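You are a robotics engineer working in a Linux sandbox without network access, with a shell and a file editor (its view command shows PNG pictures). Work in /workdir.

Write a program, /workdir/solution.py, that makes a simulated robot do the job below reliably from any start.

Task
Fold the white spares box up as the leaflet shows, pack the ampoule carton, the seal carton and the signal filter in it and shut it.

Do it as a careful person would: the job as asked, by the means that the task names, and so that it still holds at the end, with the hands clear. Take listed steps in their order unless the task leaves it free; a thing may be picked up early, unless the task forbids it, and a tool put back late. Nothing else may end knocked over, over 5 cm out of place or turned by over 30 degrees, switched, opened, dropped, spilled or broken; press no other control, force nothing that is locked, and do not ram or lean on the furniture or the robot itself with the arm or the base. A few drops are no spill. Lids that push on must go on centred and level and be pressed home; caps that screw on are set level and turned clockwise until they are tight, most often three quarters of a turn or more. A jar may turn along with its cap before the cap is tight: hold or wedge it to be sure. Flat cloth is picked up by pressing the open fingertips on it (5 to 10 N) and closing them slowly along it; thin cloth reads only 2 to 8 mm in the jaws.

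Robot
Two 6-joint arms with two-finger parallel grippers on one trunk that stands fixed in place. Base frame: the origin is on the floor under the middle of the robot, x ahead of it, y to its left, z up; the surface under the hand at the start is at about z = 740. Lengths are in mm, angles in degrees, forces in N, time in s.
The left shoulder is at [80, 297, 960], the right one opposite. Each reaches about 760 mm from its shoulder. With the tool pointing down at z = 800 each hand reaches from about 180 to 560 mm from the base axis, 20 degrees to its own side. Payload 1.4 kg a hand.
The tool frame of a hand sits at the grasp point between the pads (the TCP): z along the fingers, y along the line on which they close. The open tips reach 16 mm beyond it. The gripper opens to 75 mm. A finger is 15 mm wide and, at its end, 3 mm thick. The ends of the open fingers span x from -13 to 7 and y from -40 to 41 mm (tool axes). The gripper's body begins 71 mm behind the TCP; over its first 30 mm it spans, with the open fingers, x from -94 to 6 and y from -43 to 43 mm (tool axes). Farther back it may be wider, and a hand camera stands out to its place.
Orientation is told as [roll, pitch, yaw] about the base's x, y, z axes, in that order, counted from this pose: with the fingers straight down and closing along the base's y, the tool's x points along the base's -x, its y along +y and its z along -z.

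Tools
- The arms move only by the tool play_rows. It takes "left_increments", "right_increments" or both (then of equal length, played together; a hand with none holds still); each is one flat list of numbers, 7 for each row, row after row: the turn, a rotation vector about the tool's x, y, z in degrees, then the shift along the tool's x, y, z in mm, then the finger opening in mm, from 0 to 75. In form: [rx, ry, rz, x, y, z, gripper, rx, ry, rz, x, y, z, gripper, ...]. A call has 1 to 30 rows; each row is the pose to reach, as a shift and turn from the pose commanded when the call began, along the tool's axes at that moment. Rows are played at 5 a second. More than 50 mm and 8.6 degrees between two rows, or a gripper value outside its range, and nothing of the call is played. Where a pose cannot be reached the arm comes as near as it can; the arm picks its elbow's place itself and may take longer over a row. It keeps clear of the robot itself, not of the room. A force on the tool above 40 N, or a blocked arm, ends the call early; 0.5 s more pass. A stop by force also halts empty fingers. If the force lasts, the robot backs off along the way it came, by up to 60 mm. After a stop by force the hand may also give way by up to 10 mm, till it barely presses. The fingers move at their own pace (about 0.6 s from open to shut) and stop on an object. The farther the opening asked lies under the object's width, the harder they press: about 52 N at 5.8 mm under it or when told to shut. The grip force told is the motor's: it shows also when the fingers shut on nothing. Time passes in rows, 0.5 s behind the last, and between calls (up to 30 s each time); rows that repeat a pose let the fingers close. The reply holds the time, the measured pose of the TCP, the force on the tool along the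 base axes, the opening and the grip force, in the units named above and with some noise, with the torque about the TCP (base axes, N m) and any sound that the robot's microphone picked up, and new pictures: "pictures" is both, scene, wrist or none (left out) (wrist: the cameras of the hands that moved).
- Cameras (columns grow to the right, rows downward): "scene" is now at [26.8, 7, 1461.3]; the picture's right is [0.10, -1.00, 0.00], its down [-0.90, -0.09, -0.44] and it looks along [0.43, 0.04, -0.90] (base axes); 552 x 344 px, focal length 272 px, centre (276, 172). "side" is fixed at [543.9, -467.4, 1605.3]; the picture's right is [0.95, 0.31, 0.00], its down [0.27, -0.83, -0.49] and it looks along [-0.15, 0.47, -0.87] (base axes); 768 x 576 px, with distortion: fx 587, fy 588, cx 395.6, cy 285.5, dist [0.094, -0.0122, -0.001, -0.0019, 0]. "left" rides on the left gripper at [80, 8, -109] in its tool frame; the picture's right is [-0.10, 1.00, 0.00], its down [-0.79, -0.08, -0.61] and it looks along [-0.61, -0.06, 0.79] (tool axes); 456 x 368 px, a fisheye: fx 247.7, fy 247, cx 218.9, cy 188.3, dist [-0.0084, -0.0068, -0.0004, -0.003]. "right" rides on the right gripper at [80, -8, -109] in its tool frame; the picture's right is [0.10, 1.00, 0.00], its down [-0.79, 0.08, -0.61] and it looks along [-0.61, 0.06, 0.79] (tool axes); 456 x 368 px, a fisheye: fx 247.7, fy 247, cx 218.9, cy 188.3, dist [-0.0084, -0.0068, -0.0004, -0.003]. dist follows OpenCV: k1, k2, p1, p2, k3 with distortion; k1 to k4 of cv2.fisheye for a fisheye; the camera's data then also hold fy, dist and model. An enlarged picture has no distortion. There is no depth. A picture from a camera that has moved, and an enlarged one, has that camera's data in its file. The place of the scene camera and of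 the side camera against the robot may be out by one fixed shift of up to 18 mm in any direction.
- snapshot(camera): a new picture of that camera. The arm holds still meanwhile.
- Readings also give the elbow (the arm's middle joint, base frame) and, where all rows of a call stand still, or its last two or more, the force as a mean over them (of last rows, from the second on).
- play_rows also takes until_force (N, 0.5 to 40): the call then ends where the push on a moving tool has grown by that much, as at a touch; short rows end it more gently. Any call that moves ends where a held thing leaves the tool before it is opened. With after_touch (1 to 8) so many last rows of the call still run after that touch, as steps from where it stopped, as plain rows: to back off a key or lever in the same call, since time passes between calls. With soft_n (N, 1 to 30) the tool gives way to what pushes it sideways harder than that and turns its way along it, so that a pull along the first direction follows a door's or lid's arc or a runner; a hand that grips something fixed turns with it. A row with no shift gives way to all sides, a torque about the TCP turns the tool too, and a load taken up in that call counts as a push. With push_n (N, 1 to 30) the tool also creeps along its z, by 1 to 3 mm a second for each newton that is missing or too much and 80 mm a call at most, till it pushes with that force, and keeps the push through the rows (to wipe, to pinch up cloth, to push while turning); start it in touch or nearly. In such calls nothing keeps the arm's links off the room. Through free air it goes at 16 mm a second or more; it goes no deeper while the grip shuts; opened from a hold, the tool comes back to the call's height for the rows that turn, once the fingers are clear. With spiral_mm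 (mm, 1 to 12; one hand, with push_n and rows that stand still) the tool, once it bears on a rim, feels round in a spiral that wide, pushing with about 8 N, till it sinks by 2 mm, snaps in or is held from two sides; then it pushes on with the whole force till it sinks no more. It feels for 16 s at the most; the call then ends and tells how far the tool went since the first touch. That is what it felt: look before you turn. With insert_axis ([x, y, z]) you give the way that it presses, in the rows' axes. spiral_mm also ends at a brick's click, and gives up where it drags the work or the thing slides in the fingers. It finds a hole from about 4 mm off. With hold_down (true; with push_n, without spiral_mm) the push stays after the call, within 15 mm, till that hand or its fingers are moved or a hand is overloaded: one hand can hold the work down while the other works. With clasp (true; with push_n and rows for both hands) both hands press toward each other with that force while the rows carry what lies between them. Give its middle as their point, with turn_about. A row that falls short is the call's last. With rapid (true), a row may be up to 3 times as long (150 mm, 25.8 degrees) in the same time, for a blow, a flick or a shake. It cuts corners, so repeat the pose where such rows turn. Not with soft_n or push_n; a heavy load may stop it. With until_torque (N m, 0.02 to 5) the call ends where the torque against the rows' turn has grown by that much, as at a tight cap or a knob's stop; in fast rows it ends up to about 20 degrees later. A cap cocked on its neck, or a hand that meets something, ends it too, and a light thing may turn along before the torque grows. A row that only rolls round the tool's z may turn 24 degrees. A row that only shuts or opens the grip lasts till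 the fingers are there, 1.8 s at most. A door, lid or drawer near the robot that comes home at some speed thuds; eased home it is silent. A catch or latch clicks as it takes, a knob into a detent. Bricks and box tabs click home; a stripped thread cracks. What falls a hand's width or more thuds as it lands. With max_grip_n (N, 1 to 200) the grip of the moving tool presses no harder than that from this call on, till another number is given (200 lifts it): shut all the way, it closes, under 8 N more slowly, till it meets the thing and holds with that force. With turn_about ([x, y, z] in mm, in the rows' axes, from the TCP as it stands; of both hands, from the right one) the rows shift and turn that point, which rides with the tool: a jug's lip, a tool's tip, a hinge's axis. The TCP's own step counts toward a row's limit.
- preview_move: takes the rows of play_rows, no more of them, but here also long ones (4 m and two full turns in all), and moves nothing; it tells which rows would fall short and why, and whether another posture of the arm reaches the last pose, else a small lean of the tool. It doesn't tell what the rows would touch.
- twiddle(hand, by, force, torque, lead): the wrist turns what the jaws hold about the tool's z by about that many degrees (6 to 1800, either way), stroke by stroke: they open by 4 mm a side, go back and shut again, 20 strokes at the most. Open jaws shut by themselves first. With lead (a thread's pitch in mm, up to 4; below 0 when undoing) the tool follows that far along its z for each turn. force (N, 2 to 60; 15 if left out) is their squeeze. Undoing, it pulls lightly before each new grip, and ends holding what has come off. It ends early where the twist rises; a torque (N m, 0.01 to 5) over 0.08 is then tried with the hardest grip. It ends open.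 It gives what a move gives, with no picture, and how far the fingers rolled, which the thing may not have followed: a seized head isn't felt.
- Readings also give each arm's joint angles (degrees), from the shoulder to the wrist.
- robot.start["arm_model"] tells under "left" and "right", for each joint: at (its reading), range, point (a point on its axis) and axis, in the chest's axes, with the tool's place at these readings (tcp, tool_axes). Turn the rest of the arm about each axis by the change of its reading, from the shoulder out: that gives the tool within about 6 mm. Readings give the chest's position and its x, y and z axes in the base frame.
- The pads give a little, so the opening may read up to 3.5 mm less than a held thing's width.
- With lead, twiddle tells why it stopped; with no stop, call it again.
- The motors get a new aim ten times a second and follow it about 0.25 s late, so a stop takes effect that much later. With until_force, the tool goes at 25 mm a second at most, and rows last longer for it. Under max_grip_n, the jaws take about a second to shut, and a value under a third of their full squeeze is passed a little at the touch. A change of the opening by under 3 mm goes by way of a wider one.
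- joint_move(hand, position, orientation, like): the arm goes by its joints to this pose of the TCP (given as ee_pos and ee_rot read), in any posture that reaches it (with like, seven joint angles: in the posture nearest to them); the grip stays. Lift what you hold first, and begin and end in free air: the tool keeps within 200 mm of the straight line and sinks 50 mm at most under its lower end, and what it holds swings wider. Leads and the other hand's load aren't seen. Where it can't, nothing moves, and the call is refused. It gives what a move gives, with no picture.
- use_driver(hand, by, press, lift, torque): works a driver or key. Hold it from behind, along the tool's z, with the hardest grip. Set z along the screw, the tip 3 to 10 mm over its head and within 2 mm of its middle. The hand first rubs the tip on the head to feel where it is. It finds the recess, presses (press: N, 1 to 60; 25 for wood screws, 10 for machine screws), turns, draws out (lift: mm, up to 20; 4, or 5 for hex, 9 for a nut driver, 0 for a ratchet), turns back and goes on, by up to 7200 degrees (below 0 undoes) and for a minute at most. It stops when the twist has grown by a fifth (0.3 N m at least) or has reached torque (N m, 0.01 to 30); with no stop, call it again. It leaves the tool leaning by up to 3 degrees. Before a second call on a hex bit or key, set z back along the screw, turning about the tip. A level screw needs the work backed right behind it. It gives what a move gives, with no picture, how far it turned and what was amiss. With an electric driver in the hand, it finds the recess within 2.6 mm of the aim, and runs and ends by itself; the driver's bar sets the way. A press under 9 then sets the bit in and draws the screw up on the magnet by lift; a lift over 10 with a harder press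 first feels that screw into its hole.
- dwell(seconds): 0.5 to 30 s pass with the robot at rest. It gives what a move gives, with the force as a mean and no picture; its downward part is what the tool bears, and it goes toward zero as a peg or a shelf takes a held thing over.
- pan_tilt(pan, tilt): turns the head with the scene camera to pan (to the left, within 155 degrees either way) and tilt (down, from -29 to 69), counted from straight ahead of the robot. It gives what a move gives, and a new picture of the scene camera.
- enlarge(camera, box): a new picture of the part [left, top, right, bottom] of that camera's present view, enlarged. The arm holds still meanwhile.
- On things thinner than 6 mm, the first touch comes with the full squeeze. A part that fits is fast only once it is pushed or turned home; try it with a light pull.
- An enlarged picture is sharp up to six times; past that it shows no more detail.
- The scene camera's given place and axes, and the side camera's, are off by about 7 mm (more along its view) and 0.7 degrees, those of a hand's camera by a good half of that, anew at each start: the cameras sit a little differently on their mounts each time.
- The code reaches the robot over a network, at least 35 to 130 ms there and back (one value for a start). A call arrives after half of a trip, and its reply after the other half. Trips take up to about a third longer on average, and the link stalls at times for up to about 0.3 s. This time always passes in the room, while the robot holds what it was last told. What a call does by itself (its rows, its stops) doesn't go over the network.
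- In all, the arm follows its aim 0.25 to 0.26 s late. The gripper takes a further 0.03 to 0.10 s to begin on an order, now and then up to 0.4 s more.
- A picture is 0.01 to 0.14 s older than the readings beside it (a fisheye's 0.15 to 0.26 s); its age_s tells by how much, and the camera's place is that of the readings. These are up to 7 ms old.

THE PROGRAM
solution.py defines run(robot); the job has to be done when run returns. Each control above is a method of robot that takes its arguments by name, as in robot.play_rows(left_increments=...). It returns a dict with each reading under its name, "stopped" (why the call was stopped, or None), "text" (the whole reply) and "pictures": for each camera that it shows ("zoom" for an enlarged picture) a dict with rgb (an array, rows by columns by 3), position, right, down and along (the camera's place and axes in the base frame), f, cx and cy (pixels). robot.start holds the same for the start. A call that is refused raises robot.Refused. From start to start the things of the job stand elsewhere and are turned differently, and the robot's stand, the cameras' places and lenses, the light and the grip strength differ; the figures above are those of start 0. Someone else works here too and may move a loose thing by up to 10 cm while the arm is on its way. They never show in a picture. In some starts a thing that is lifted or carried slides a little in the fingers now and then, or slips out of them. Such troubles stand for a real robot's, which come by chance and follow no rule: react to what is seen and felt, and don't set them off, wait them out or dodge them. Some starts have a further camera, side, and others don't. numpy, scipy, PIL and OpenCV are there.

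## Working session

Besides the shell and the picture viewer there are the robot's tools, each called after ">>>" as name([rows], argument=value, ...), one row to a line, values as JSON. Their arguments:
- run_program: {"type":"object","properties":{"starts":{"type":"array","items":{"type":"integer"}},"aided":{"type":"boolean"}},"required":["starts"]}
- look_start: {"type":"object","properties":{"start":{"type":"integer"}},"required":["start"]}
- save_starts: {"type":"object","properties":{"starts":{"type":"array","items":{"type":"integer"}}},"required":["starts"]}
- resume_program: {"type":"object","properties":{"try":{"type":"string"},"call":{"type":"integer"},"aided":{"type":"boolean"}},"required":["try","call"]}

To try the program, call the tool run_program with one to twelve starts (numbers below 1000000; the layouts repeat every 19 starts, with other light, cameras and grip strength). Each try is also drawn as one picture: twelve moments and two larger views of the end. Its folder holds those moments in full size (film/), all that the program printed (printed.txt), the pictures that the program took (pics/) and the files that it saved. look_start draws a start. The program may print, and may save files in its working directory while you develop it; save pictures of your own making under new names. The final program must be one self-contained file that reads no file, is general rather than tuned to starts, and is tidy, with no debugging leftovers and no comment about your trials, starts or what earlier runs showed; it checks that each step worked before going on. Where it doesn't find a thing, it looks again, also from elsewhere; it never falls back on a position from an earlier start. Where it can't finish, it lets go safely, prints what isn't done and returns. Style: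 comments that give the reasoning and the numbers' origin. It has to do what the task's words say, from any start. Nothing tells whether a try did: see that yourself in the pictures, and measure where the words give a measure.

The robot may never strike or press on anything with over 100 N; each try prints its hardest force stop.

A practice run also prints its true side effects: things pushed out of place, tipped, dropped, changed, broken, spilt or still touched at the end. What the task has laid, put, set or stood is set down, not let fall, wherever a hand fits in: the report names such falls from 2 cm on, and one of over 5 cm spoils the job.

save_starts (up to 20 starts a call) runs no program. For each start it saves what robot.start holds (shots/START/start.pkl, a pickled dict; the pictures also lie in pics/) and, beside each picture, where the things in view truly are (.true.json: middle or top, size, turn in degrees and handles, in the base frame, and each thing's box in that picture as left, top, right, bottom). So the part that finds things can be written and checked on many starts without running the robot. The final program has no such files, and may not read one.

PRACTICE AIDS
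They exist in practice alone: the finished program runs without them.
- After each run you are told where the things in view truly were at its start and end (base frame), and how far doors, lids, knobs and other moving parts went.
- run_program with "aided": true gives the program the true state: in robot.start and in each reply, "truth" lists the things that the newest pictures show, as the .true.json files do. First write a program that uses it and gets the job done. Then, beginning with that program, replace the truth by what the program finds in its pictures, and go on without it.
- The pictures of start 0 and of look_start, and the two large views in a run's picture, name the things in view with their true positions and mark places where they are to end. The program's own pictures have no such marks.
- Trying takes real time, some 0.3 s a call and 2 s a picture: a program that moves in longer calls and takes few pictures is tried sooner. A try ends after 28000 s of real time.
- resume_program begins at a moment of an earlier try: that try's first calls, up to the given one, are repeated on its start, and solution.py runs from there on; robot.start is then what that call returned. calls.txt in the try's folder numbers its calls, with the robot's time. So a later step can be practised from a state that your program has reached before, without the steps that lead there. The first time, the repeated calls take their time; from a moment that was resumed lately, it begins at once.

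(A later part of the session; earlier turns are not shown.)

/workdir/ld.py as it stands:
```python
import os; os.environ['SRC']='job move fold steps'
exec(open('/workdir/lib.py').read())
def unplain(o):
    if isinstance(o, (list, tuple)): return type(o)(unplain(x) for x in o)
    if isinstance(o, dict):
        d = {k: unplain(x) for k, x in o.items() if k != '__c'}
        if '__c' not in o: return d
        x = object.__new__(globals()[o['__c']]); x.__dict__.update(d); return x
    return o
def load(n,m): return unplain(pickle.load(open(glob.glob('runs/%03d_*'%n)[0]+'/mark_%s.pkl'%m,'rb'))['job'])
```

```bash
cd /workdir && cat src/job.py src/find.py
```

```text
# ---------------------------------------------------------------- seeing where things are
# Wrist roll (toward the other arm), lean to the side, lean ahead, height: wide turns make each joint's zero show.
SURVEY_POSES = [(0, 0, 0, 170), (-35, -22, 12, 110), (-70, 15, -15, 90), (-105, -20, 0, 130), (-135, 18, 15, 80),
                (-90, 25, 18, 60), (-60, -28, -12, 60), (-20, 26, -10, 110), (20, -25, 0, 70), (55, 20, 14, 90),
                (70, -15, -15, 120), (10, 0, 18, 50)]


class Sight:
    """What the robot knows of the box and what is around it, and how it looks."""

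    def __init__(self, robot):
        self.rig = Rig(robot)
        self.box = self.around = self.scene = None
        self.scene_error = np.zeros(3), np.eye(3)
        self.items = {}
        self.wary = 0       # more room (mm) that the hands ask for after a step has gone wrong

    # -- room for the hands
    def room(self, arm, pose):
        """By how much (mm) a pose is within the arm's reach and clear of the platform and the leaflet."""
        q, spare = arm.joints(pose)
        slack = np.minimum(q - arm.limits[:, 0], arm.limits[:, 1] - q).min()
        p, R = arm.chain(q)[:2]
        points = p + HAND @ R.T
        platform = np.maximum(points[:, 0] - PLATFORM[-1, 0], points[:, 2] - PLATFORM[-1, 2]).min()
        foot = np.linalg.norm(points[:, :2] - arm.points[0, :2], axis=1).min() - 70
        tips = np.array([[0, side * (pose.gap / 2 + 3), 16] for side in (-1, 1)])
        leaflet = self.around.off_leaflet(pose.p + np.r_[HAND, tips] @ pose.R.T)
        table = self.around.on_table(pose.p + pose.R @ pose.at) if pose.push[2] < 0 else np.inf
        return min(spare - 10, 3 * slack, platform, foot, leaflet, table)     # a degree of a joint is worth about 3 mm

    def top_between(self, a, b, but=None):
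        """The height that a fingertip must keep between two places. Beyond 65 mm aside only the hand's body can strike."""
        if self.box is None:
            return TABLE + 50
        points = np.vstack([self.box.edges()] + [item.outline() for name, item in self.items.items() if name != but])
        way, offset = (b - a)[:2], (points - a)[:, :2]
        aside = np.linalg.norm(offset - np.clip(offset @ way / (way @ way + 1), 0, 1)[:, None] * way, axis=1)
        return max(TABLE, (points[:, 2] - np.interp(aside, [65, 75, 130, 140], [0, 55, 55, 300])).max())

    def fly(self, arm, pose):
        """An empty hand, over everything, to a pose in free air."""
        self.rig.travel(arm, pose, max(self.top_between(arm.goal.p, pose.p) + 50, TABLE + 100))

    def park(self, *arms):
        for arm in arms or self.rig.arms:
            if not arm.in_step or np.linalg.norm(arm.goal.p - arm.park().p) > 1:
                self.fly(arm, arm.park())

    def watch(self, arm, point):
        """Stand a hand aside, with its camera looking at a point where the other hand is to work."""
        R = tool_axes([0.25, -arm.side, -0.6], UP)
        poses = [Pose(np.array([x, point[1] + arm.side * aside, TABLE + 170]), R, 75) for aside in (340, 300) for x in (300, 340)]
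        pose = next((pose for pose in poses if self.room(arm, pose) > 5), arm.park())
        if np.linalg.norm(pose.p - arm.goal.p) > 30:
            self.fly(arm, pose)

    # -- the first look round
    def scene_view(self, point=None, width=0):
        """A picture of the scene camera, or one enlarged to this width (mm) around a point."""
        if point is None:
            view = View(self.rig.call('snapshot', camera='scene')['pictures']['scene'], (2, 0.15))
        else:
            middle, half = self.scene.project(point), np.array([0.5, 0.33]) * width * self.scene.f / np.linalg.norm(point - self.scene.p)
            size = self.scene.rgb.shape[1::-1]
            corners = np.r_[middle - half, middle + half].clip(0, size * 2).astype(int).tolist()
            view = View(self.rig.call('enlarge', camera='scene', box=corners)['pictures']['zoom'], (2, 0.15))
        view.p, view.R = view.p + self.scene_error[0], self.scene_error[1] @ view.R
        return self.rig.covered(view, 3)

    def survey(self):
        """Find the blank, the table and the leaflet. The blank, whose size is known, sets the scene camera right."""
        self.park()
        for pan, tilt in ((0, 62), (0, 55), (12, 60), (-12, 60)):
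            self.rig.call('pan_tilt', pan=pan, tilt=tilt)
            self.scene = view = self.scene_view()
            p, R, view.doubt = view.p, view.R, (12, 0.7)
            box = find_blank(view)
            if box is not None:
                with suppress(Trouble):
                    self.around, self.box = Surroundings(view, box), box
                    self.scene_error = view.p - p, view.R @ R.T
                    log('survey', box.o, box.yaw, 'leaflet', self.around.foot, 'edge', self.around.table[:, 0, 0].min(), T())  # DEV
                    return
        raise Trouble('the blank and the leaflet were not found')

    def sighting(self, arm, roll, aside, ahead, height, spread):
        """Where the hand's camera truly is in one pose, by a picture of the flat blank. None if that cannot be told."""
        outline = self.box.edges()[EDGE_BEYOND < 0][::3]
        R = rv([arm.side * aside, ahead, 0]) @ rv([0, 0, arm.side * roll]) @ DOWN
        choices = [Pose(np.array([x, arm.side * y, TABLE + height]), R, 0) for x in (270, 310, 350, 390) for y in range(-120, 301, 60)]

        def in_view(pose):
            p, axes = arm.camera(pose.p, pose.R, arm.error)
            d = (outline - p) @ axes
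            return np.sum((abs(d[:, 0]) < 0.9 * d[:, 2]) & (abs(d[:, 1] + 0.15 * d[:, 2]) < 0.6 * d[:, 2]))

        pose = next((pose for pose in sorted(choices, key=in_view, reverse=True) if self.room(arm, pose) > 15), None)
        if pose is None:
            return None
        self.rig.travel(arm, pose, TABLE + 60)
        self.rig.rest()
        view = self.rig.hand_view(arm, (25, 4), margin=10)
        with suppress(ValueError):      # no edge in view
            aim(view, self.box, spread)
            information, _ = fit([view], self.box, reaches=(20, 14, 10, 6, 4, 3, 2, 2))
            shown, due = support(view, self.box, reach=0.5)
            if due > 80 and shown > 0.85 * due:
                return arm.q, arm.weight, view.p, view.R, information

    def calibrate(self, arm):
        """Learn an arm's errors. That holds only if the blank lay still meanwhile."""
        for _ in range(3):
            sightings, arm.error = [], np.zeros(len(UNKNOWN))
            for pose in SURVEY_POSES:
                sighting = self.sighting(arm, *pose, spread=6 if len(sightings) > 3 else 13)
                if sighting is not None:
                    sightings.append(sighting)
                    misses = arm.calibrate(sightings)
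            log('cal', arm.name, len(sightings), misses, 't%.0f' % Count.clock, T())  # DEV
            self.park(arm)
            before = self.box
            self.search({})
            if self.box.distance(before) < 6 and len(sightings) >= 7:
                return
        raise Trouble('the %s arm could not be calibrated' % arm.name)

    # -- keeping track of the box
    def match(self, views, loose):
        """Fit the box to these views. It may have slid by 3 cm under the hands."""
        keep(self, views, loose)  # DEV
        box = likeliest(views, self.box, loose, 32, 6)
        folds = {name: 2 for name in NAMES[1:] if abs(box.angle[name]) > 3} | dict.fromkeys(loose, 6)
        _, error = fit(views, box, place=(4, 1.5), tilt=(0.8, 0.2), folds=folds, reaches=(7, 5, 3, 2, 2))
        seen(box, views, error)  # DEV
        counts = [np.sum([support(view, box, only, 1) for view in views], 0) for only in (None, ~moving_with(loose))]
        if not any(due > 50 and shown > 0.5 * due for shown, due in counts):
            raise Trouble('the box is not where it was thought to be')
        self.box = box

    def look(self, arm, loose={}):
        """Bring the box's place and creases up to date, for the sake of one hand."""
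        rig = self.rig
        rig.rest()
        # What error this arm has left is put on the box, so that it cancels when the hand reaches for it.
        self.match([rig.hand_view(arm, (0.3, 0.1)), rig.hand_view(rig.other(arm), (3, 0.5)), self.scene_view(self.box(0, 50, 30), 620)], loose)

    def search(self, loose):
        """Find the box anew, with the arms out of the way. Someone may have moved it by 10 cm."""
        view = self.scene_view()
        for _ in range(3):
            self.box = likeliest([view], self.box, loose, 120, 24)
            with suppress(Trouble):
                close = self.scene_view(self.box(0, 50, 30), 700)
                close.doubt = (0, 0)
                return self.match([close], loose)
        raise Trouble('the box was not found')

    # -- finding the items
    def spot(self, arm, name):
        """An item as a hand's camera sees it, or None."""
        self.rig.rest()
        return self.note(find_item(self.rig.hand_view(arm, (0, 0)), name, self.around))

    def note(self, item):
        if item is not None:
            self.items[item.name] = item
            noted(item)  # DEV
        return item

    def locate(self, name):
        """Find an item: where it was, where the scene picture has its colour, then with each hand from several places."""
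        self.park()
        known = [self.items.pop(name).p] if name in self.items else []
        for p in known + item_guesses(self.scene_view(), name, self.around):
            if self.note(find_item(self.scene_view(p, 260), name, self.around)):
                return self.items[name]
        for places in ([(250, 520)], [(230, 430), (350, 360), (230, 230), (350, 180), (230, 40)]):
            for arm in self.rig.arms:
                for x, y in places:
                    p = np.array([x, arm.side * y, TABLE + 190.0])
                    self.fly(arm, arm.eased(Pose(p, DOWN, 75).raised(max(0, self.top_between(p, p) + 50 - p[2]))))
                    if self.spot(arm, name):
                        return self.items[name]
                self.park(arm)
        raise Trouble('the %s was not found' % name)


# ---------------------------------------------------------------- finding things in the scene picture
GRID = 3.0       # mm per cell of the table's map
MAP = np.dstack(np.meshgrid(np.arange(60, 800, GRID), np.arange(-680, 680, GRID), [TABLE], indexing='ij')).reshape(-1, 454, 3)


def logs(view):
    """The picture as logarithms, which take the light's level out: brightness, blue against red, green against red."""
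    r, g, b = np.log(view.rgb.astype(np.float32) + 4).transpose(2, 0, 1)
    return np.dstack([(r + g + b) / 3, b - r, g - r])


def table_map(view):
    """The same laid out on the table, and where it shows."""
    pixel = view.project(MAP + CARD * UP)
    shown = view.shows(pixel.reshape(-1, 2)).reshape(MAP.shape[:2])
    return *sample(cv2.GaussianBlur(logs(view), (0, 0), 0.7), pixel).transpose(2, 0, 1), shown


def stencil(outlines, yaw):
    """Outlines (mm), turned and drawn at the map's scale about the middle of a square."""
    shape = np.zeros((201, 201), np.uint8)
    for outline in outlines:
        cells = np.array(outline) @ rv([0, 0, yaw])[:2, :2].T / GRID + 100
        cv2.fillPoly(shape, [np.round(cells[:, ::-1]).astype(np.int32)], 1)
    return shape


def best_match(image, plus, minus):
    """Where on the map the mean under one stencil most exceeds that under another, and by how much."""
    padded = cv2.copyMakeBorder(image.astype(np.float32), *[100] * 4, cv2.BORDER_CONSTANT, value=0)
    score = cv2.matchTemplate(padded, (plus / plus.sum() - minus / minus.sum()).astype(np.float32), cv2.TM_CCORR)
    return score.max(), MAP[np.unravel_index(score.argmax(), score.shape)]


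def whiteness(view):
    """On the map: 0.5 for white card, -0.5 for the table, 0 where it is hidden."""
    bright, blue, _, shown = table_map(view)
    middle = shown & (abs(MAP[..., 1]) < 450) & (MAP[..., 0] > 230) & (MAP[..., 0] < 520)   # table and blank, little else
    dull, full = np.percentile((bright + blue)[middle], [30, 85])
    return np.where(shown, np.clip((bright + blue - dull) / (full - dull), 0, 1) - 0.5, 0)


def blank_guesses(view):
    """Places of the flat blank, best first: white within its outline and not white just outside."""
    white, guesses = whiteness(view), []
    for yaw in range(0, 360, 3):
        shape = stencil([np.subtract(outline, [0, 70]) for _, _, _, outline in PANELS.values()], yaw)
        score, p = best_match(white, shape, cv2.dilate(shape, np.ones((11, 11), np.uint8)) - shape)
        guesses.append((score, Box(*(p - rv([0, 0, yaw]) @ [0, 70, 0])[:2], yaw)))
    peaks = [g for k, g in enumerate(guesses) if g[0] >= max(guesses[k - 1][0], guesses[(k + 1) % len(guesses)][0])]
    return [box for _, box in sorted(peaks, key=lambda g: -g[0])[:4]]


def find_blank(view):
    """The flat blank in a scene picture, or None. The camera's pose is corrected by it."""
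    p, R = view.p, view.R
    for box in blank_guesses(view):
        view.p, view.R = p, R
        fit([view], box, place=(30, 5), reaches=(6, 5, 4, 3, 2, 2))
        shown, due = support(view, box, reach=0.5)
        if due > 200 and shown > 0.8 * due:
            return box
    view.p, view.R = p, R
    return None


def rectangle(x0, x1, y0, y1):
    return [(x0, y0), (x1, y0), (x1, y1), (x0, y1)]


class Surroundings:
    """The table, as far as it shows, and the leaflet: an A3 card that leans back by 26 degrees."""

    def __init__(self, view, box):
        _, blue, green, shown = table_map(view)
        covered = inside(cv2.convexHull(box.edges()[:, :2].astype(np.float32))[:, 0], MAP[..., :2].reshape(-1, 2)).reshape(shown.shape)
        # The wood is redder than the card in any light; wall, floor and leaflet are not.
        brown = shown & (blue < np.median(blue[covered & shown]) - 0.2) & (green < np.median(green[covered & shown]) - 0.09)
        brown = cv2.morphologyEx(brown.astype(np.uint8), cv2.MORPH_OPEN, np.ones((7, 7), np.uint8)).astype(bool)
        labels = cv2.connectedComponents((brown | covered).astype(np.uint8))[1]
        # The robot's platform may hide the near edge, but there is table under the blank's middle part.
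        self.table = cv2.convexHull(np.r_[MAP[brown & (labels == labels[covered][0])], box.footing()][:, :2].astype(np.float32))
        # The leaflet's foot: no wood beyond it, wood before it and to both sides.
        known = shown & ~cv2.dilate(covered.astype(np.uint8), np.ones((3, 3), np.uint8)).astype(bool)
        bare = (0.5 - brown) * known * (MAP[..., 0] > box.o[0])
        card, wood = [rectangle(0, 40, -210, 210)], [rectangle(-24, -3, -210, 210), rectangle(-24, 40, 222, 260), rectangle(-24, 40, -260, -222)]
        matches = [(*best_match(bare, stencil(card, yaw), stencil(wood, yaw)), yaw) for yaw in range(-30, 31)]
        score, self.foot, yaw = max(matches, key=lambda match: match[0])
        self.R = rv([0, 0, yaw])
        if DEBUG: print(score)  # DEV
        if score < 0.6:
            raise Trouble('the leaflet was not found')

    def on_table(self, p):
        """How far a point lies within the table's edge."""
        return cv2.pointPolygonTest(self.table, (float(p[0]), float(p[1])), True)

    def off_leaflet(self, points):
        """How far the nearest of these points is from the leaflet."""
        depth, across, height = ((points - self.foot) @ self.R).T
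        return np.max([height * sin(26) - depth * cos(26), abs(across) - 210, height - 265], 0).min()


# Length and width, in the order of packing. All three are 20 mm high.
ITEMS = {'ampoule carton': (92, 48), 'seal carton': (62, 42), 'signal filter': (94, 30)}
ITEM_HEIGHT = 20.0


@dataclass
class Item:
    name: str
    p: np.ndarray       # its middle
    yaw: float          # of its length

    def outline(self, more=0.0):
        """Points round its top, with room for the fingers at its long sides if more is given."""
        length, width = ITEMS[self.name]
        around = [(x, y) for x in (-1, -0.5, 0, 0.5, 1) for y in (-1, 0, 1)]
        points = [(x * length / 2, y * (width / 2 + more * (abs(x) < 0.6)), ITEM_HEIGHT / 2) for x, y in around]
        return self.p + np.array(points) @ rv(UP * self.yaw).T


def item_colour(name, bright, blue, green):
    """How much of an item's colour there is; 0 is about half way from the table to it.

    Blue against red is about 0 for white and black, -0.45 for the table, 0.85 for the blue carton and -1.3 for the orange.
    """
    if name == 'ampoule carton':
        return blue - 0.3
    if name == 'seal carton':
        return np.minimum(-0.8 - blue, 2 * (-0.38 - green))
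    return np.minimum(np.percentile(bright, 65) - 0.7 - bright, 0.5 - abs(blue))


def item_guesses(view, name, around):
    """Where the table has most of an item's colour. Its coloured rim is only a pixel wide here, too little for a fit."""
    *colours, shown = table_map(view)
    score = cv2.GaussianBlur(((item_colour(name, *colours) + 0.1).clip(0) * shown).astype(np.float32), (0, 0), 15 / GRID)
    peaks = np.argwhere((score == cv2.dilate(score, np.ones((31, 31), np.uint8))) & (score > 0.01))
    places = [MAP[i, j] for i, j in sorted(peaks, key=lambda ij: -score[ij[0], ij[1]])]
    return [p for p in places if around.on_table(p) > -10 and around.off_leaflet(p[None]) > 0][:3]


def item_shape(view, name, contour, z):
    """The item whose outline is most like this patch of the picture, and by how much (mm) they differ."""
    ways, yaws, rounding = np.arange(0, 180, 5), np.arange(0, 180.0)[:, None], 21
    normals = np.column_stack([cos(ways), sin(ways)])
    # A carton's label leaves only a thin rim of its colour, which may show with breaks.
    (length, width), contour = ((70, 30), contour) if name == 'signal filter' else (ITEMS[name], cv2.convexHull(contour)[:, 0])
    outline = view.on_level(contour, z)
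    corner, sight = outline[:, :2].min(0) - 5, outline.mean(0) - view.p
    if not 30 < np.ptp(outline, axis=0).max() < 150:
        return np.inf, None
    # Rounding the patch off takes away the filter's two sockets, which are dark in some lights and bright in others.
    patch = cv2.fillPoly(np.zeros((160, 160), np.uint8), [np.round(outline[:, :2] - corner).astype(np.int32)], 1)
    patch = cv2.morphologyEx(patch, cv2.MORPH_OPEN, cv2.getStructuringElement(cv2.MORPH_ELLIPSE, (rounding, rounding)))
    if not patch.any():
        return np.inf, None
    # Seen askew, a block looks like its footprint smeared along the line of sight. Compare the widths in all directions.
    reach = (np.argwhere(patch)[:, ::-1] + corner) @ normals.T
    widths = np.ptp(reach, axis=0) - abs(normals @ sight[:2] * ITEM_HEIGHT / sight[2])
    misses = widths - rounding - (length - rounding) * abs(cos(ways - yaws)) - (width - rounding) * abs(sin(ways - yaws))
    best = misses.std(1).argmin()
    middle = np.linalg.lstsq(normals, (reach.max(0) + reach.min(0)) / 2, rcond=None)[0]
    return np.hypot(misses[best].std(), misses[best].mean() / 2), Item(name, np.r_[middle, z], yaws[best, 0])


def find_item(view, name, around):
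    """The patch on the table that has an item's colour and outline, or None. Several shades are tried: lights differ."""
    colour = item_colour(name, *cv2.GaussianBlur(logs(view), (0, 0), 0.8).transpose(2, 0, 1))
    found = []
    for least in (-0.12, 0, 0.12, 0.25):
        mask = cv2.morphologyEx((colour > least).astype(np.uint8), cv2.MORPH_CLOSE, np.ones((3, 3), np.uint8))
        contours = cv2.findContours(mask, cv2.RETR_LIST, cv2.CHAIN_APPROX_NONE)[0]
        found += [item_shape(view, name, c[:, 0], TABLE + ITEM_HEIGHT / 2) for c in contours if len(c) > 40 and view.shows(c[:, 0]).mean() > 0.5]
    # The robot's platform is as black as the filter, so the item's middle must lie well clear of what is hidden.
    found = [(miss, item) for miss, item in found if miss < 5 and around.on_table(item.p) > -60 and around.off_leaflet(item.p[None]) > 0
             and view.shows(view.project(item.p + 8 * grid((1, 1), (1, 1), (0, 1)))).all()]
    if DEBUG: print('      ', name, [(round(m, 1), *i.p[:2].round()) for m, i in found])  # DEV
    return min(found, key=lambda pair: pair[0])[1] if found else None
DEBUG = False  # DEV
```

```bash
cd /workdir && cat src/steps.py
```

```text
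# ---------------------------------------------------------------- the leaflet's steps
def across(box, v, h, tilt, gap, finger=0, push=(0, 0), u=0):
    """A hand that closes along v, its camera toward the robot and its wrist tilted toward the lid's end of the box.

    At (v, h) is the fingertip on the lid's side (finger=1) or that on the front's (-1); push is along v and upward.
    """
    R = tool_axes(box.R @ [0, -sin(tilt), -cos(tilt)], -box.flip * box.R[:, 0])
    return touching(box(box.flip * u, v, h), R, gap, [0, box.flip * finger * gap / 2, 16], box.R @ [0, *push])


def ear_pose(box, arm, name, angle, height, gap):
    """The hand on an ear; at 90 degrees its camera is toward the robot.

    It holds the ear 43 mm out and by its upper edge only, or the finger's broad side would jam between ear and side.
    """
    su, sv = np.sign(PANELS[name][1])
    p = box.copy(**{name: angle}).point(name, su * 141, sv * 121)
    p[2] = TABLE + height
    pose = Pose(p, rv(UP * su * sv * (angle - 90)) @ tool_axes(-UP, -box.flip * box.R[:, 0]), gap)
    # The wrist's roll may not reach to where the swing begins. There the jaws stay a little open and one finger pushes.
    roll = arm.joints(pose)[0][5]
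    short = (roll - np.clip(roll, arm.limits[5, 0] + 4, arm.limits[5, 1] - 4)) * (angle < 90)
    return pose.but(R=rv(-short * arm.sense[5] * pose.R[:, 2]) @ pose.R, gap=max(gap, 10 + abs(short) if abs(short) > 4 else 0))


class Job(Creaser):
    @property
    def hands(self):
        """The arm at the front wall's end of the box, and that at the lid's."""
        return self.rig.arms[::-self.box.flip]

    def prepare(self):
        self.survey()
        for arm in self.rig.arms:
            self.calibrate(arm)
        self.clear_table()

    def raise_sides(self):
        """First the side that is easier to reach: it is then the handle to move the box by.

        They must rest upright. On a side that leans out the ears stick up, and the inner wall cannot pass them.
        """
        poses = partial(self.crease_poses, self.box)
        self.creases(sorted(SIDES, key=lambda side: -self.roomiest(poses, self.crease_options(side))[1]), 88)

    # -- ears
    def fold_ear(self, arm, name, hold):
        """Take an ear between the pads and swing it to 158 degrees. Held there, it sets so that it rests at about 90."""
        rig, now = self.rig, self.box.angle[name]
        pose = partial(ear_pose, self.box.copy(**{PANELS[name][0]: 88}), arm, name)     # the pads draw the side upright
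        rig.must(arm, *[ear_pose(self.box, arm, name, now, height, 55 if now < 45 else 40) for height in (95, 72, 50)])
        rig.must(arm, *[pose(angle, 50, 0) for angle in np.linspace(now, 158, 24)], spin=42)
        hand(self, name, arm)  # DEV
        rig.call('dwell', seconds=hold)
        rig.must(arm, *[pose(angle, 50, 0) for angle in np.arange(150, 85, -8)], *[pose(86, height, 30) for height in (50, 50, 110)], spin=42)

    def fold_ears(self, end, least):
        """One hand holds the box down by its other end. An ear counts as in only if the hand's camera has seen it so."""
        names = [end + ' ear-', end + ' ear+'][::self.box.flip]
        arm, holder = self.hands[::1 if end == 'front' else -1]
        loose = dict.fromkeys([name for name in names if self.box.angle[name] < least], (-36, 120))

        def holding(box):
            if end == 'front':
                return across(box, 170, CARD, 15, 0, push=(0, -15))
            return across(box, *((-78, 51) if box.angle['front'] > 70 else (-155, CARD)), -25, 0, push=(0, -15))

        def action():
            self.arrange(lambda box: [(holder, holding(box))] + [(arm, ear_pose(box, arm, name, angle, height, 30))
                                                                 for name in loose for angle, height in ((0, 95), (90, 50), (158, 50))], at_home=True)
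            self.park(arm)
            self.press(holder, holding(self.box))
            for name in list(loose):
                self.fly(arm, ear_pose(self.box, arm, name, self.box.angle[name], 95, 55))
                self.look(arm, {name: loose[name]})
                if self.box.angle[name] < least:
                    self.fold_ear(arm, name, 5 if end == 'front' else 10)
                    self.look(arm, {name: loose[name]})
                if self.box.angle[name] >= least:
                    del loose[name]
            self.park(arm)
            self.release(holder)

        self.attempt(action, lambda: not loose, loose, tries=5)

    def turn_ears_in(self):
        self.fold_ears('front', 74)
        self.fold_ears('back', 84)      # with less, the back wall rides on the ears' lower edges and jams

    # -- the double front wall
    @staticmethod
    def side_grip(box):
        return Pose(box(-103 * box.flip, -20, 36), tool_axes(-UP, box.R[:, 1]), 40)

    @staticmethod
    def rolling(box):
        """The way of one fingertip: up behind the front wall, over the inner wall and down with it.

        The other finger follows on the outside of the front wall and keeps it up. The pushes are what a crease takes.
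        """
        arc = [(-81.5 - 80 * cos(t), 80 * sin(t), -35, gap, (push * sin(t), push * cos(t)))
               for t, gap, push in ((14, 0, 0), (30, 0, 3), (45, 0, 3), (60, 0, 3), (75, 75, 3))]
        over = [(-81, 85, -35, 75, (4, 0)), (-62, 77, -32, 75, (4, -3)), (-47, 61, -28, 60, (2, -5)), (-43, 44, -24, 45, (0, -6)),
                (-48, 28, -8, 38, (0, -5)), (-53, 14, 10, 32, (0, -3))]
        if box.angle['front'] > 25:     # it has been rolled before and is curled: the following finger has to set it up
            arc, over[:3] = [(-125, 60, -50, 60, (0, 0))], [(-100, 68, -50, 60, (0, 0)), (-46, 68, -50, 60, (6, 0)), (-44, 58, -38, 52, (4, -4))]
        return [across(box, v, h, tilt, gap, 1 + 3 / max(gap, 3), push, -20) for v, h, tilt, gap, push in arc + over]

    def latch(self, arm):
        """The two tabs stand on the base, short of their slots. Rolling the pinched wall lifts them over and sinks them."""
        rig, box, heard = self.rig, self.box, self.rig.clicks

        def pinch(tilt, width, gap, press=2):
            pose = across(box, -83 + width / 2, 33, tilt, gap, u=-20)
            return touching(pose.p + pose.R @ TIP, pose.R, gap, [0, 0, -2], -press * UP)

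        for _ in range(3):
            rig.must(arm, pinch(10, 20, 0), pinch(10, 20, 0), spin=15, max_grip_n=25)
            rig.must(arm, pinch(2, 14, 0), pinch(-4, 10, 0), pinch(-4, 10, 0), spin=15)
            hand(self, 'lift', arm)  # DEV
            if arm.gap < 6:     # less than two walls
                raise Trouble('the inner wall got away')
            rig.must(arm, pinch(0, 10, 0), pinch(0, 10, 0), spin=15, max_grip_n=200)
            for _ in range(2):
                if arm.gap > 9.6:       # wider than two walls with the ears between: take a new bite
                    rig.must(arm, *[pinch(tilt, 10, arm.gap + 4) for tilt in (0, 5)], *[pinch(tilt, 10, 0) for tilt in (5, 5, 5, -2, -2)], spin=15)
            hand(self, 'full', arm)  # DEV
            for tilt in (5, 10, 14, 17, 19):
                rig.must(arm, pinch(tilt, 10, 0, 12), spin=15)
                if rig.clicks >= heard + 2:
                    break
            hand(self, 'sunk %d' % tilt, arm)  # DEV
            rig.must(arm, *[pinch(0, 10, 22)] * 3, spin=15)
            if rig.clicks >= heard + 2:
                break
        rig.must(arm, across(box, -76, 80, 0, 22, u=-20))

    def roll_front(self):
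        rig, (arm, helper), heard = self.rig, self.hands, self.rig.clicks

        def holding(box):
            return across(box, 46, CARD, 40, 0, push=(0, -20), u=-25)

        def action():
            self.arrange(lambda box: [(helper, self.side_grip(box)), (helper, holding(box)), (arm, across(box, -215, 10, -35, 0, u=-20))]
                         + [(arm, pose) for pose in self.rolling(box)[-6::5]], at_home=True)
            self.park(helper)
            self.fly(arm, across(self.box, -215, 40, -35, 0, u=-20))
            self.look(arm, loose)
            if self.box.angle['front'] <= 25:       # the other hand lifts the box by a side, so that a fingertip gets under the wall
                box, grip = self.box, self.side_grip(self.box)
                rig.must(arm, across(box, -215, 10, -35, 0, u=-20))
                self.fly(helper, grip.raised(50))
                rig.must(helper, grip, grip.but(gap=0))
                rig.must(helper, grip.but(gap=0).raised(40))
                hand(self, 'lifted', helper)  # DEV
                rig.must(arm, across(box, -160, 8, -35, 0, u=-20))
                rig.must(helper, grip.but(gap=0).raised(3), grip.raised(3), grip.raised(70))
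            self.press(helper, holding(self.box))
            self.look(arm, loose or {'front': (0, 20)})
            *path, down, last = self.rolling(self.box)
            loose.update(front=(30, 100))
            self.box = self.box.copy(front=50, top=30, inner=60)        # about as it springs back unless it latches
            for part in (path[:-3], path[-3:-1], path[-1:]):  # DEV
                rig.must(arm, *part, speed=60); hand(self, 'roll', arm, down.at / down.gap * arm.gap * [0, 1, 0] + TIP)  # DEV
            path = []  # DEV
            rig.must(arm, *path, down, down, speed=60)
            for more in (6, 12):        # the ears may have to be wedged aside
                hand(self, 'rolled', arm, down.at)  # DEV
                if arm.point(down.at)[2] < TABLE + 34:
                    break
                rig.must(arm, *[down.but(push=down.push - more * UP)] * 3)
            rig.must(arm, last, speed=60)
            hand(self, 'last', arm, last.at)  # DEV
            self.latch(arm)
            self.release(helper)
            if rig.clicks == heard:
                raise Trouble('the tabs did not click home')
            self.watch(helper, self.box(0, -30, 0))
            self.box = self.box.copy(front=90, top=82, inner=98)
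            self.look(arm, {'front': (0, 100)})

        loose = {}
        self.attempt(action, lambda: rig.clicks > heard and self.box.angle['front'] > 84, loose, tries=5)
        self.box = self.box.copy(top=82, inner=98)

    # -- the lid
    def crease_lid(self):
        """Wings and flap can only be creased while the lid lies on the table. The far wing first: it is near the leaflet."""
        self.creases(['wing+', 'wing-'][::self.box.flip], 92)
        self.creases(['flap'], 58)

    @staticmethod
    def flap_grip(box, back, gap, pull=0):
        """The hand on the flap with the back wall at this angle. The flap unbends by about a third of that."""
        bent = box.copy(back=back, flap=box.angle['flap'] - back / 3)
        pose = across(box, 0, 0, 90 - back - bent.angle['flap'], gap)
        return Pose(bent.point('flap', 0, 312.7), pose.R, gap, pull * unit(bent.point('lid', 0, 282.7) - box(0, 81.5, 0)), np.zeros(3))

    @staticmethod
    def pushing_up(box):
        """A fingertip goes in under the lid and pushes the back wall up, with what its crease (0.3 N m) and friction take."""
        path = []
        for angle in (12, 20, 30, 45, 60, 75, 90):
            force, drag = min(angle / 60, 1) * 300 * sin(angle) / 33, 0.5 * (angle < 90)
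            push = force * (-sin(angle) - drag * cos(angle)), force * (cos(angle) - drag * sin(angle))
            path.append(across(box, 84 + 33 * cos(angle) / sin(angle), 28 + angle / 18, 58, 0, push=push))
        return path

    def raise_back(self):
        rig, (holder, arm) = self.rig, self.hands

        def holding(box):
            return across(box, 10, CARD, -25, 0, push=(0, -20))

        def action():
            self.arrange(lambda box: [(holder, holding(box)), (arm, across(box, 310, 26, 55, 0)), (arm, self.pushing_up(box)[-1]),
                                      (arm, self.flap_grip(box.copy(flap=58), 55, 0, 8))], at_home=True)
            self.park(holder)
            self.fly(arm, across(self.box, 340, 90, 40, 30))
            self.look(arm)
            box = self.box
            self.press(holder, holding(box))
            if box.angle['back'] < 12:      # lift the lid by its flap till the crease keeps it off the table
                grip = self.flap_grip(box, box.angle['back'], 30)
                rig.must(arm, grip.but(p=grip.p - 45 * grip.R[:, 2]), grip, grip.but(gap=0))
                rig.must(arm, *[self.flap_grip(box, back, 0, 8) for back in (15, 25, 40, 55, 55, 55)], spin=30)
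                hand(self, 'swing', arm)  # DEV
                rig.must(arm, self.flap_grip(box, 40, 0, 3), self.flap_grip(box, 25, 0))
                rig.must(arm, arm.goal.but(gap=40), arm.goal.but(gap=40, p=arm.goal.p - 50 * arm.goal.R[:, 2]))
                hand(self, 'off', arm)  # DEV
            rig.must(arm, across(box, 330, 110, 40, 0), across(box, 310, 26, 55, 0), speed=160)
            path = self.pushing_up(box)
            rig.must(arm, *path, speed=50)
            hand(self, 'up', arm)  # DEV
            rig.call('dwell', seconds=10)
            rig.must(arm, *[pose.but(push=pose.push / 3) for pose in path[-2:2:-1]], across(box, 290, 40, 58, 0), speed=70)
            self.release(holder)
            self.box = box.copy(back=45, lid=15)
            self.look(holder, {'back': (0, 80), 'lid': (-4, 40)})

        self.fold_ears('back', 82)
        self.attempt(action, lambda: self.box.angle['back'] > 33, {'back': (0, 80), 'lid': (-4, 40)})

    # -- packing
    def place_for(self, box, name):
        """The cartons lie in a row on their own side of the box and the filter beside them, with room for the fingers."""
        u, v = {'ampoule carton': (-40, -26), 'seal carton': (51, -26), 'signal filter': (0, 36)}[name]
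        return Item(name, box(box.flip * u, 2 + box.flip * v, CARD + ITEM_HEIGHT / 2), box.yaw)

    def places_inside(self, name):
        """An item's own place, or the nearest free ones if something has got there."""
        own, taken = self.place_for(self.box, name), self.others(name)
        places = [Item(name, own.p + self.box.R @ [du, dv, 0], own.yaw + turn) for du, dv in grid((110, 10), (84, 6)) for turn in (0, 90)]
        places = [place for place in places if (abs(self.box.local(place.outline(18))[:, :2] - [0, 2]) < [88, 72]).all()
                  and all(apart(place.outline(14), thing) > 1 for thing in taken)]
        if not places:
            raise Trouble('there is no room left for the %s' % name)
        return sorted(places, key=lambda place: np.linalg.norm(place.p - own.p) + place.yaw - own.yaw)

    def pack(self):
        arms = {name: self.rig.arms[int(name != 'signal filter')] for name in ITEMS}
        arranged = []

        def poses(box, *turns):
            return [(arms[name], self.grip_of(self.place_for(box, name), turned).raised(60)) for name, turned in zip(ITEMS, turns)]

        self.attempt(lambda: arranged.append(self.arrange(poses, list(product((1, -1), repeat=3)))), lambda: arranged)
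        for _ in range(2):      # the second round finds them all in their places, unless one has been shifted
            for name in ITEMS:
                self.locate(name)
                self.bring(name, partial(self.places_inside, name), self.packed)

    # -- shutting
    def shut(self):
        """One hand takes the back wall and the lid's rear end between its fingers, the other tucks the flap in."""
        rig, (arm, clamp) = self.rig, self.hands

        def behind(box, v, tilt, push=0, press=0):
            """The lower fingertip on the back wall; the upper one bends the lid over as the hand stands up."""
            pose = across(box, v, 36, tilt, 75, 1, (-push, -press))
            return pose.but(at=(box(0, v - 75 * cos(tilt), 36) - pose.p) @ pose.R)       # where the two fingers' forces meet

        def before(box, v, push=0):
            return across(box, v, 35, -65, 0, push=(push, 0))

        def tucking(box, v, h, push=(0, 0)):
            """The upper fingertip on the flap; the lower one meets the front wall when the flap is in far enough."""
            return across(box, v, h, -66, 42, 1, push)

        def on_lid(box, h, push=0):
            return across(box, -60, h, -35, 0, push=(0, -push))

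        def action():
            self.box.angle['flap'] = min(self.box.angle['flap'], 66)      # where it springs back to if it was not tucked in
            self.arrange(lambda box: [(clamp, behind(box, 280, 60)), (clamp, behind(box, 83, 20, 15, 7)), (arm, before(box, -140)),
                                      (arm, tucking(box, -66, 56, (15, -4))), (arm, on_lid(box, 51, 10))], at_home=True)
            self.park(clamp)
            self.fly(arm, before(self.box, -150 + min(0, self.box.local(self.box.edges())[:, 1].min() + 83)))
            self.look(arm, lid_loose)
            box = self.box
            self.fly(clamp, behind(box, max(box.local(box.edges())[:, 1].max() + 70, 160), 60))
            rig.together({clamp: behind(box, min(200, box.local(clamp.goal.p)[1]), 60), arm: before(box, -84)}, 100)
            for v, tilt, push, press in ((130, 60, 2, 0), (100, 60, 5, 1), (83, 58, 10, 2), (83, 42, 8, 4)):
                rig.together({clamp: behind(box, v, tilt, push, press), arm: before(box, -83, push)}, 50)
            rig.insist({clamp: behind(box, 83, 32, 2, 5), arm: before(box, -83, 2)})
            hand(self, 'clamped', clamp, clamp.goal.at)  # DEV
            rig.must(arm, before(box, -140))
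            self.box = box.copy(back=90, lid=68)
            self.look(arm, {'lid': (46, 90)})
            box = self.box
            _, v, h = box.local(box.point('flap', 0, 283))
            rig.must(arm, tucking(box, -135, h + 10), tucking(box, v - 33, h + 5), speed=80)
            rig.settle(arm)
            # The finger swings the flap in on an arc of 31 mm. Then lid and finger go down together, till the flap's end is
            # 10 mm inside the front wall: the clamp's tilts of 28 and 22 degrees leave the lid 17 and 11 degrees open.
            for push, *finger in ((2, v - 27, h - 16, (2, -4)), (7, v - 16, h - 25, (7, -3))):
                rig.together({clamp: behind(box, 83, 32, push, 6), arm: tucking(box, *finger)}, 30)
            for tilt, height in ((32, 80), (28, 68), (22, 57)):
                rig.insist({clamp: behind(box, 83, tilt, 15, 7), arm: tucking(box, -66, height, (15, -2))})
                hand(self, 'tuck', arm, [0, box.flip * 21, 16]); log('   clamp', box.local(clamp.point(clamp.goal.at)), clamp.force @ box.R, clamp.trim, arm.trim)  # DEV
            rig.together({clamp: behind(box, 83, 20, 3, 6), arm: tucking(box, -70, 58, (3, 0))}, 30)
            arm.trim = np.zeros(3)
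            rig.must(arm, tucking(box, -100, 62), tucking(box, -100, 120), on_lid(box, 110))
            hand(self, 'off', arm)  # DEV
            rig.must(arm, on_lid(box, 70, 2), speed=60)
            rig.insist({arm: on_lid(box, 51.5, 4)})
            hand(self, 'pressed', arm)  # DEV
            rig.call('dwell', seconds=15)       # the creases set
            clamp.trim = np.zeros(3)
            drawn = clamp.goal.but(p=clamp.goal.p - 25 * clamp.goal.R[:, 2])
            rig.must(clamp, drawn.raised(0), drawn.raised(80))
            arm.trim = np.zeros(3)
            rig.must(arm, on_lid(box, 56), on_lid(box, 90), speed=30)
            rig.must(arm, before(box, -170).raised(60))
            self.watch(clamp, box(0, 0, 0))
            rig.call('dwell', seconds=5)
            self.box.angle['flap'] = 88
            self.look(arm, lid_loose)

        lid_loose = {'back': (34, 91), 'lid': (8, 96)}
        self.attempt(action, lambda: self.box.angle['back'] > 84 and self.box.angle['back'] + self.box.angle['lid'] > 177, lid_loose, tries=5)


def run(robot):
    job = Job(robot)
    steps = [('finding things', job.prepare), ('the sides', job.raise_sides), ('the ears', job.turn_ears_in), ('the front wall', job.roll_front),
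             ('the wings and the flap', job.crease_lid), ('the back wall', job.raise_back), ('packing', job.pack), ('shutting', job.shut)]
    for k, (_, step) in enumerate(steps):
        try:
            step()
        except Trouble as trouble:
            print('Not done: %s (%s).' % (', '.join(what for what, _ in steps[k:]), trouble))
            break
    with suppress(Trouble):
        job.stand_clear()
```

```bash
cd /workdir && cat src/move.py; cat rg.py
```

```text
# ---------------------------------------------------------------- moving the box and the items about
HOME = (365.0, -70.0)       # of the base, with the lid to the left: here both hands reach both ends of the blank
SIDES = ['side-', 'side+']


class Mover(Sight):
    def withdraw(self, arm, back=8):
        """After a stop: open, draw back along the fingers, stand the hand upright and lift it."""
        arm.trim = np.zeros(3)
        drawn = Pose(arm.p - back * arm.R[:, 2], arm.R, min(75, arm.gap + 40))
        upright = Pose(drawn.p + 20 * UP, tool_axes(-UP, arm.R[:, 0]), drawn.gap)
        self.rig.go(arm, Pose(arm.p, arm.R, drawn.gap), drawn, upright, max_grip_n=200)
        self.rig.travel(arm, arm.goal.raised(50), 0)

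    def stand_clear(self):
        """From wherever the hands are: let go and park them. One may be in the other's way, so each has two tries."""
        for arm in self.rig.arms * 2:
            if arm.p[2] < TABLE + 140 or not arm.in_step:
                with suppress(Trouble):
                    self.withdraw(arm, np.interp(-arm.R[2, 2], [cos(45), cos(20)], [130, 8]))
        self.park()

    def attempt(self, action, done, loose={}, tries=4):
        """Repeat an action till it has worked. After trouble the hands stand clear and the box is found anew."""
        reason = 'it did not come out right'
        for failures in range(tries):
            if done():
                return
            self.wary = min(8 * failures, 16)
            try:
                action()
            except Trouble as trouble:
                reason = str(trouble)
                log('TROUBLE', reason, T())  # DEV
                self.stand_clear()
                self.search(loose)
        if not done():
            raise Trouble(reason)

    def press(self, arm, pose):
        """Set the fingertips down and then take up the pose's push."""
        self.fly(arm, pose.raised(15))
        self.rig.must(arm, pose.raised(0), pose, speed=60)

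    def release(self, arm):
        self.rig.must(arm, arm.goal.raised(3), arm.goal.raised(90))

    def slide(self, arm, start, end):
        """Press on a thing and draw it along: the pads grip it better (0.55) than the table does (0.35)."""
        self.press(arm, start)
        drag = 0.35 * abs(start.push[2]) * unit(end.p - start.p)
        self.rig.must(arm, start.but(push=start.push + drag), end.but(push=end.push + drag), end, speed=60)
        self.release(arm)

    def roomiest(self, poses, options, least=-np.inf, enough=30):
        """Of the options, the first whose poses have enough room, or else the one with most, and that room."""
        choice = None
        for option in options:
            room = enough
            for arm, pose in poses(*option):
                room = min(room, self.room(arm, pose))
                if room <= least:
                    break
            else:
                least, choice = room, option
                if room >= enough:
                    break
        return choice, least

    # -- the box
    def fits(self, box):
        """By how much (mm) the box would be on the table and clear of the leaflet and the loose items."""
        edges = box.edges()[::2]
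        corners = [self.around.on_table(p) + 10 for p in box.footing()]
        return min(self.around.off_leaflet(edges), *corners, *[apart(edges, item.outline()) for item in self.items.values() if not self.packed(item)])

    def arrange(self, poses, options=((),), at_home=False):
        """Bring the box to where the hands have room for poses(box, *option), and return that option."""
        for _ in range(4):
            option, room = self.roomiest(partial(poses, self.box), options)
            fine = room > self.wary and self.fits(self.box) > -5
            # Only a box with a side to hold it by can be turned.
            turnable, flip = any(self.box.angle[side] > 70 for side in SIDES), self.box.flip
            origin = Box(HOME[0], flip * HOME[1], 90 - 90 * flip, self.box.angle) if turnable else self.box
            if fine and (not at_home or self.box.distance(origin) < 45):
                return option
            moves = grid((90, 10), (90, 15), (15 * turnable, 7.5))
            costs = 0.08 * np.linalg.norm(moves * [1, 1, 4], axis=1)        # in mm of room; a degree is worth 4 mm
            score, target, enough = -np.inf, None, 15 + self.wary
            for cost, move in sorted(zip(costs, map(tuple, moves))):
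                if score + cost >= enough:
                    break
                box = origin.moved(*move)
                room = min(enough, self.fits(box) + self.wary)
                if room > score + cost:
                    room = min(room, self.roomiest(partial(poses, box), options, score + cost, enough)[1])
                    if room > score + cost + 1e-6:
                        score, target = room - cost, box
            log('arrange', option and [getattr(o, 'name', o) for o in option], 'fine', fine, 'fits %.0f' % self.fits(self.box), 'target', target.o[:2], target.yaw, 'score %.0f' % score)  # DEV
            if self.box.distance(target) < (30 if fine else 8):
                return option
            self.move_box(target)
        raise Trouble('the box could not be brought within reach')

    def move_box(self, target):
        """Draw the box to another place: by a side if one stands, else by pressing on the base."""
        def by_side(box, side, v, turned):
            return Pose(box(101.5 * np.sign(PANELS[side][1][0]), v, 38), tool_axes(-UP, turned * box.R[:, 1]), 45)

        def by_base(box, u):
            return touching(box(u, 40, CARD), DOWN, 75, push=-12 * UP)

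        rig, ends = self.rig, (self.box, target)
        sides = [side for side in SIDES if self.box.angle[side] > 70]
        way, room = self.roomiest(lambda arm, *how: [(arm, by_side(box, *how).raised(up)) for box in ends for up in (0, 50)],
                                  list(product(rig.arms, sides, (20, -20), (-1, 1))))
        if room < -3:
            way, room = self.roomiest(lambda arm, u: [(arm, by_base(box, u)) for box in ends], list(product(rig.arms, (0, -40, 40))))
        arm, *how = way
        log('move_box', arm.name, how, 'room %.0f' % room)  # DEV
        self.watch(rig.other(arm), max(ends, key=lambda box: -arm.side * box.o[1])(0, 20, 0))
        if len(how) == 1:
            self.slide(arm, *[by_base(box, *how).but(p=by_base(self.box, *how).p + box.o - self.box.o) for box in ends])
            target = self.box.moved(*(target.o - self.box.o)[:2], 0)
        else:
            self.fly(arm, by_side(self.box, *how).raised(50))
            self.look(arm)
            start, end = by_side(self.box, *how), by_side(target, *how)
            rig.must(arm, start, start.but(gap=0))
            rig.must(arm, end.but(gap=0).raised(2), end.but(gap=0), speed=80, spin=20)
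            rig.must(arm, end, end, end.raised(70))
        self.box = target
        self.look(arm)

    # -- the items
    def packed(self, item):
        """Whether an item lies flat between the box's walls (with 5 mm for the camera's error)."""
        u, v, _ = self.box.local(item.outline()).T
        return self.box.angle['front'] > 70 and abs(u).max() < 104 and -79 < v.min() and v.max() < 83

    def others(self, name):
        return [item.outline() for item in self.items.values() if item.name != name]

    @staticmethod
    def grip_of(item, turned, gap=75):
        """The hand over an item's middle, closing on its long sides, the tips 4 mm above what it lies on."""
        return Pose(item.p + 10 * UP, tool_axes(-UP, turned * np.array([cos(item.yaw), sin(item.yaw), 0])), gap)

    def draw_near(self, item):
        """An item that upright fingers have no room at is drawn to a better place by a leaning fingertip on its top."""
        def on_top(arm, tilt, p):
            out = unit((item.p - arm.points[0]) * [1, 1, 0])
            return touching(p + ITEM_HEIGHT / 2 * UP, tool_axes(sin(tilt) * out - cos(tilt) * UP, -out), 0, push=-7 * UP)

        (arm, tilt), room = self.roomiest(lambda arm, tilt: [(arm, on_top(arm, tilt, item.p).raised(up)) for up in (0, 40)],
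                                          [(arm, tilt) for tilt in (*range(10, 50, 5), 0, -10, -20) for arm in self.rig.arms], enough=10)
        log('draw_near', item.name, arm.name, tilt, 'room %.0f' % room)  # DEV
        self.park(self.rig.other(arm))
        self.fly(arm, on_top(arm, tilt, item.p).but(gap=75).raised(40))
        item = self.spot(arm, item.name) or item

        def merit(p):
            there = replace(item, p=p)
            swept = np.r_[item.outline(), there.outline()]
            clear = [apart(swept, thing) for thing in self.others(item.name) + [self.box.edges()]]
            reach = self.roomiest(lambda turned: [(arm, self.grip_of(there, turned).raised(60))], [(1,), (-1,)])[1]
            return (min(*clear, self.around.off_leaflet(there.outline()), 15) + min(reach, self.around.on_table(p) - 50, self.room(arm, on_top(arm, tilt, p)), 30)
                    - 0.03 * np.linalg.norm(p - item.p))

        goal = max((item.p + [dx - 40, dy, 0] for dx, dy in grid((160, 20), (160, 20))), key=merit)
        self.slide(arm, on_top(arm, tilt, item.p), on_top(arm, tilt, goal))
        self.items[item.name] = replace(item, p=goal)

    def transfer(self, name, places):
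        """Take an item up and set it down at the first of these places that the hand has room for."""
        rig, item, width = self.rig, self.items[name], ITEMS[name][1]

        def at(thing):
            return lambda arm, turned: [(arm, self.grip_of(thing, turned).raised(up)) for up in (0, 60)]

        for _ in range(3):      # till the hand is over it: it may have been moved
            grips = [way for way in product(rig.arms, (1, -1)) if self.roomiest(at(item), [way])[1] > 0]
            options = [(*way, place, turned) for place in places for way in grips for turned in (1, -1)]
            way, room = self.roomiest(lambda arm, first, place, second: at(item)(arm, first) + at(place)(arm, second), options, enough=6)
            if room < 0:
                return self.draw_near(item)
            arm, first, place, second = way
            self.park(rig.other(arm))
            self.fly(arm, self.grip_of(item, first).raised(60))
            before, item = item, self.spot(arm, name)
            if item is None:
                raise Trouble('the %s is not where it was' % name)
            item.yaw = before.yaw + (item.yaw - before.yaw + 90) % 180 - 90
            if np.linalg.norm(item.p - before.p) < 20 and abs(item.yaw - before.yaw) < 20:
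                break
        free = all(apart(item.outline(48 - width / 2), thing) > 0 for thing in self.others(name)) and not self.packed(item)
        grip = self.grip_of(item, first, 75 if free else width + 22)
        rig.must(arm, grip.raised(25), grip.raised(12), speed=80)
        rig.settle(arm)
        rig.must(arm, grip, grip, speed=50)
        rig.must(arm, grip.but(gap=0), grip.but(gap=0), max_grip_n=30)
        hand(self, 'grip ' + name, arm)  # DEV
        if not ITEM_HEIGHT - 5 < arm.gap < width + 5:
            raise Trouble('the %s was missed' % name)
        # It is carried no higher than it must be, lest it slip. The soft arm is told 2 mm too low, so that it touches down.
        held, down = arm.gap, self.grip_of(place, second, 0).raised(-2)
        height = self.top_between(grip.p, down.p, but=name) + 35
        try:
            rig.travel(arm, down.raised(12), height)
        except Trouble:     # it must not be let go up here
            place, down = item, grip.but(gap=0).raised(-2)
            rig.travel(arm, down.raised(12), height)
        if arm.gap < held - 8:
            raise Trouble('the %s slipped out' % name)
        rig.settle(arm)
        rig.must(arm, down, down, speed=40)
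        hand(self, 'down ' + name, arm)  # DEV
        self.items[name] = place
        opened = down.but(gap=held + 10)
        rig.must(arm, opened, opened, opened.raised(60), opened.raised(65).but(gap=75), opened.raised(65).but(gap=75), max_grip_n=200)
        if self.spot(arm, name) is None:
            raise Trouble('the %s is not where it was put' % name)

    def bring(self, name, places, done):
        """Move an item till done(item) holds. After trouble, a slip above all, it is looked for anew."""
        for _ in range(8):
            if done(self.items[name]):
                return
            try:
                self.transfer(name, places())
            except Trouble as trouble:
                log('TROUBLE', trouble, T())  # DEV
                self.stand_clear()
                self.search({})
                self.locate(name)
        if not done(self.items[name]):
            raise Trouble('the %s could not be moved' % name)

    def clear_table(self):
        """Lay the items aside that the blank or a hand would sweep over: from 255 mm before the base to 370 behind it."""
        def aside(item):
            v = self.box.flip * item.outline()[:, 1] - HOME[1]
            return v.max() < -255 or v.min() > 370

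        def places(name):
            item = self.items[name]
            spots = [Item(name, np.array([x, np.sign(item.p[1] - self.box.o[1]) * y, item.p[2]]), yaw)
                     for x in range(280, 481, 25) for y in range(375, 526, 30) for yaw in (0, 90)]
            spots = [spot for spot in spots if aside(replace(spot, p=spot.p * [1, 0.96, 1])) and self.around.on_table(spot.p) > 60
                     and min(apart(spot.outline(20), thing) for thing in self.others(name) + [self.box.edges()]) > 20]
            return sorted(spots, key=lambda spot: np.linalg.norm(spot.p - item.p) + np.linalg.norm(spot.p[:2] - [350, spot.p[1]]))

        for name in ITEMS:
            self.locate(name)
        for name in sorted(ITEMS, key=lambda name: self.items[name].p[0]):      # a far one is drawn through the near ones' places
            self.bring(name, partial(places, name), aside)
# offline regression of match(): python3 rg.py RUN [START[:look,look..]] [all]
exec(open('/workdir/ld.py').read())
keep=lambda *a:None
LAST={}
def seen(b,v,e): LAST.update(b=b,v=v,e=e)
def looks(d):
    fl=[f for f in sorted(glob.glob(d+'/pics/*.png'),key=lambda f:int(os.path.basename(f).split('_')[0])) if '/000_' not in f]
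    cs=[int(l.split()[0]) for l in open(d+'/calls.txt') if l.split()[-1] in ('snapshot','enlarge','pan_tilt')]
    assert len(fl)==len(cs),(len(fl),len(cs)); fs={c:[f] for c,f in zip(cs,fl)}
    with open(d+'/views.pkl','rb') as f:
        while True:
            try: k,n,vs,b,loose,tr,tb=pickle.load(f)
            except EOFError: return
            yield k,[fs[c][0] for c in cs if c<=n][-len(vs):],vs,b,loose,tr,tb
def build(files,vs,b):
    views=[]
    for f,m in zip(files,vs):
        v=object.__new__(View); v.__dict__.update(m); v.rgb=cv2.imread(f)[...,::-1].copy(); v.hidden=cv2.imdecode(m['hidden'],0)
        blue=v.rgb[...,2].astype(np.float32); v.level=np.log(blue+0.1*np.percentile(blue,90)+1).astype(np.float32); views.append(v)
    box=object.__new__(Box); box.__dict__.update(b); return views,box.copy()
def one(run,st,look):
    for k,files,vs,b,loose,tr,tb in looks('runs/%03d_start%d'%(run,st)):
        if k==look: return (*build(files,vs,b),loose,tr)
if __name__=='__main__':
    run=int(sys.argv[1]); sel=sys.argv[2] if len(sys.argv)>2 else '*'; sel,_,only=sel.partition(':'); kind=os.environ.get('K','')
    bad=n=0
    for d in sorted(glob.glob('runs/%03d_start%s'%(run,sel))):
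        for k,files,vs,b,loose,tr,tb in looks(d):
            if only and str(k) not in only.split(',') or not only and not any(kind in x and x in tr for x in loose): continue
            views,box=build(files,vs,b); j=object.__new__(Sight); j.box=box; msg=''
            if os.environ.get('LOOSE'): loose={x:eval(os.environ['LOOSE']) for x in loose}
            try: j.match(views,loose)
            except Trouble: msg='TROUBLE'
            r=LAST['b']; n+=1; miss=max([abs(r.angle[x]-tr[x]) for x in loose if x in tr]+[0])
            if miss>6 or msg or only: bad+=1; print(d[14:],k,len(views),' '.join('%s %.0f>%.0f(%.1f) true %s'%(x,box.angle[x],r.angle[x],LAST['e'][x],round(tr[x]) if x in tr else '?') for x in loose),msg,flush=True)
    print(bad,'of',n)
```

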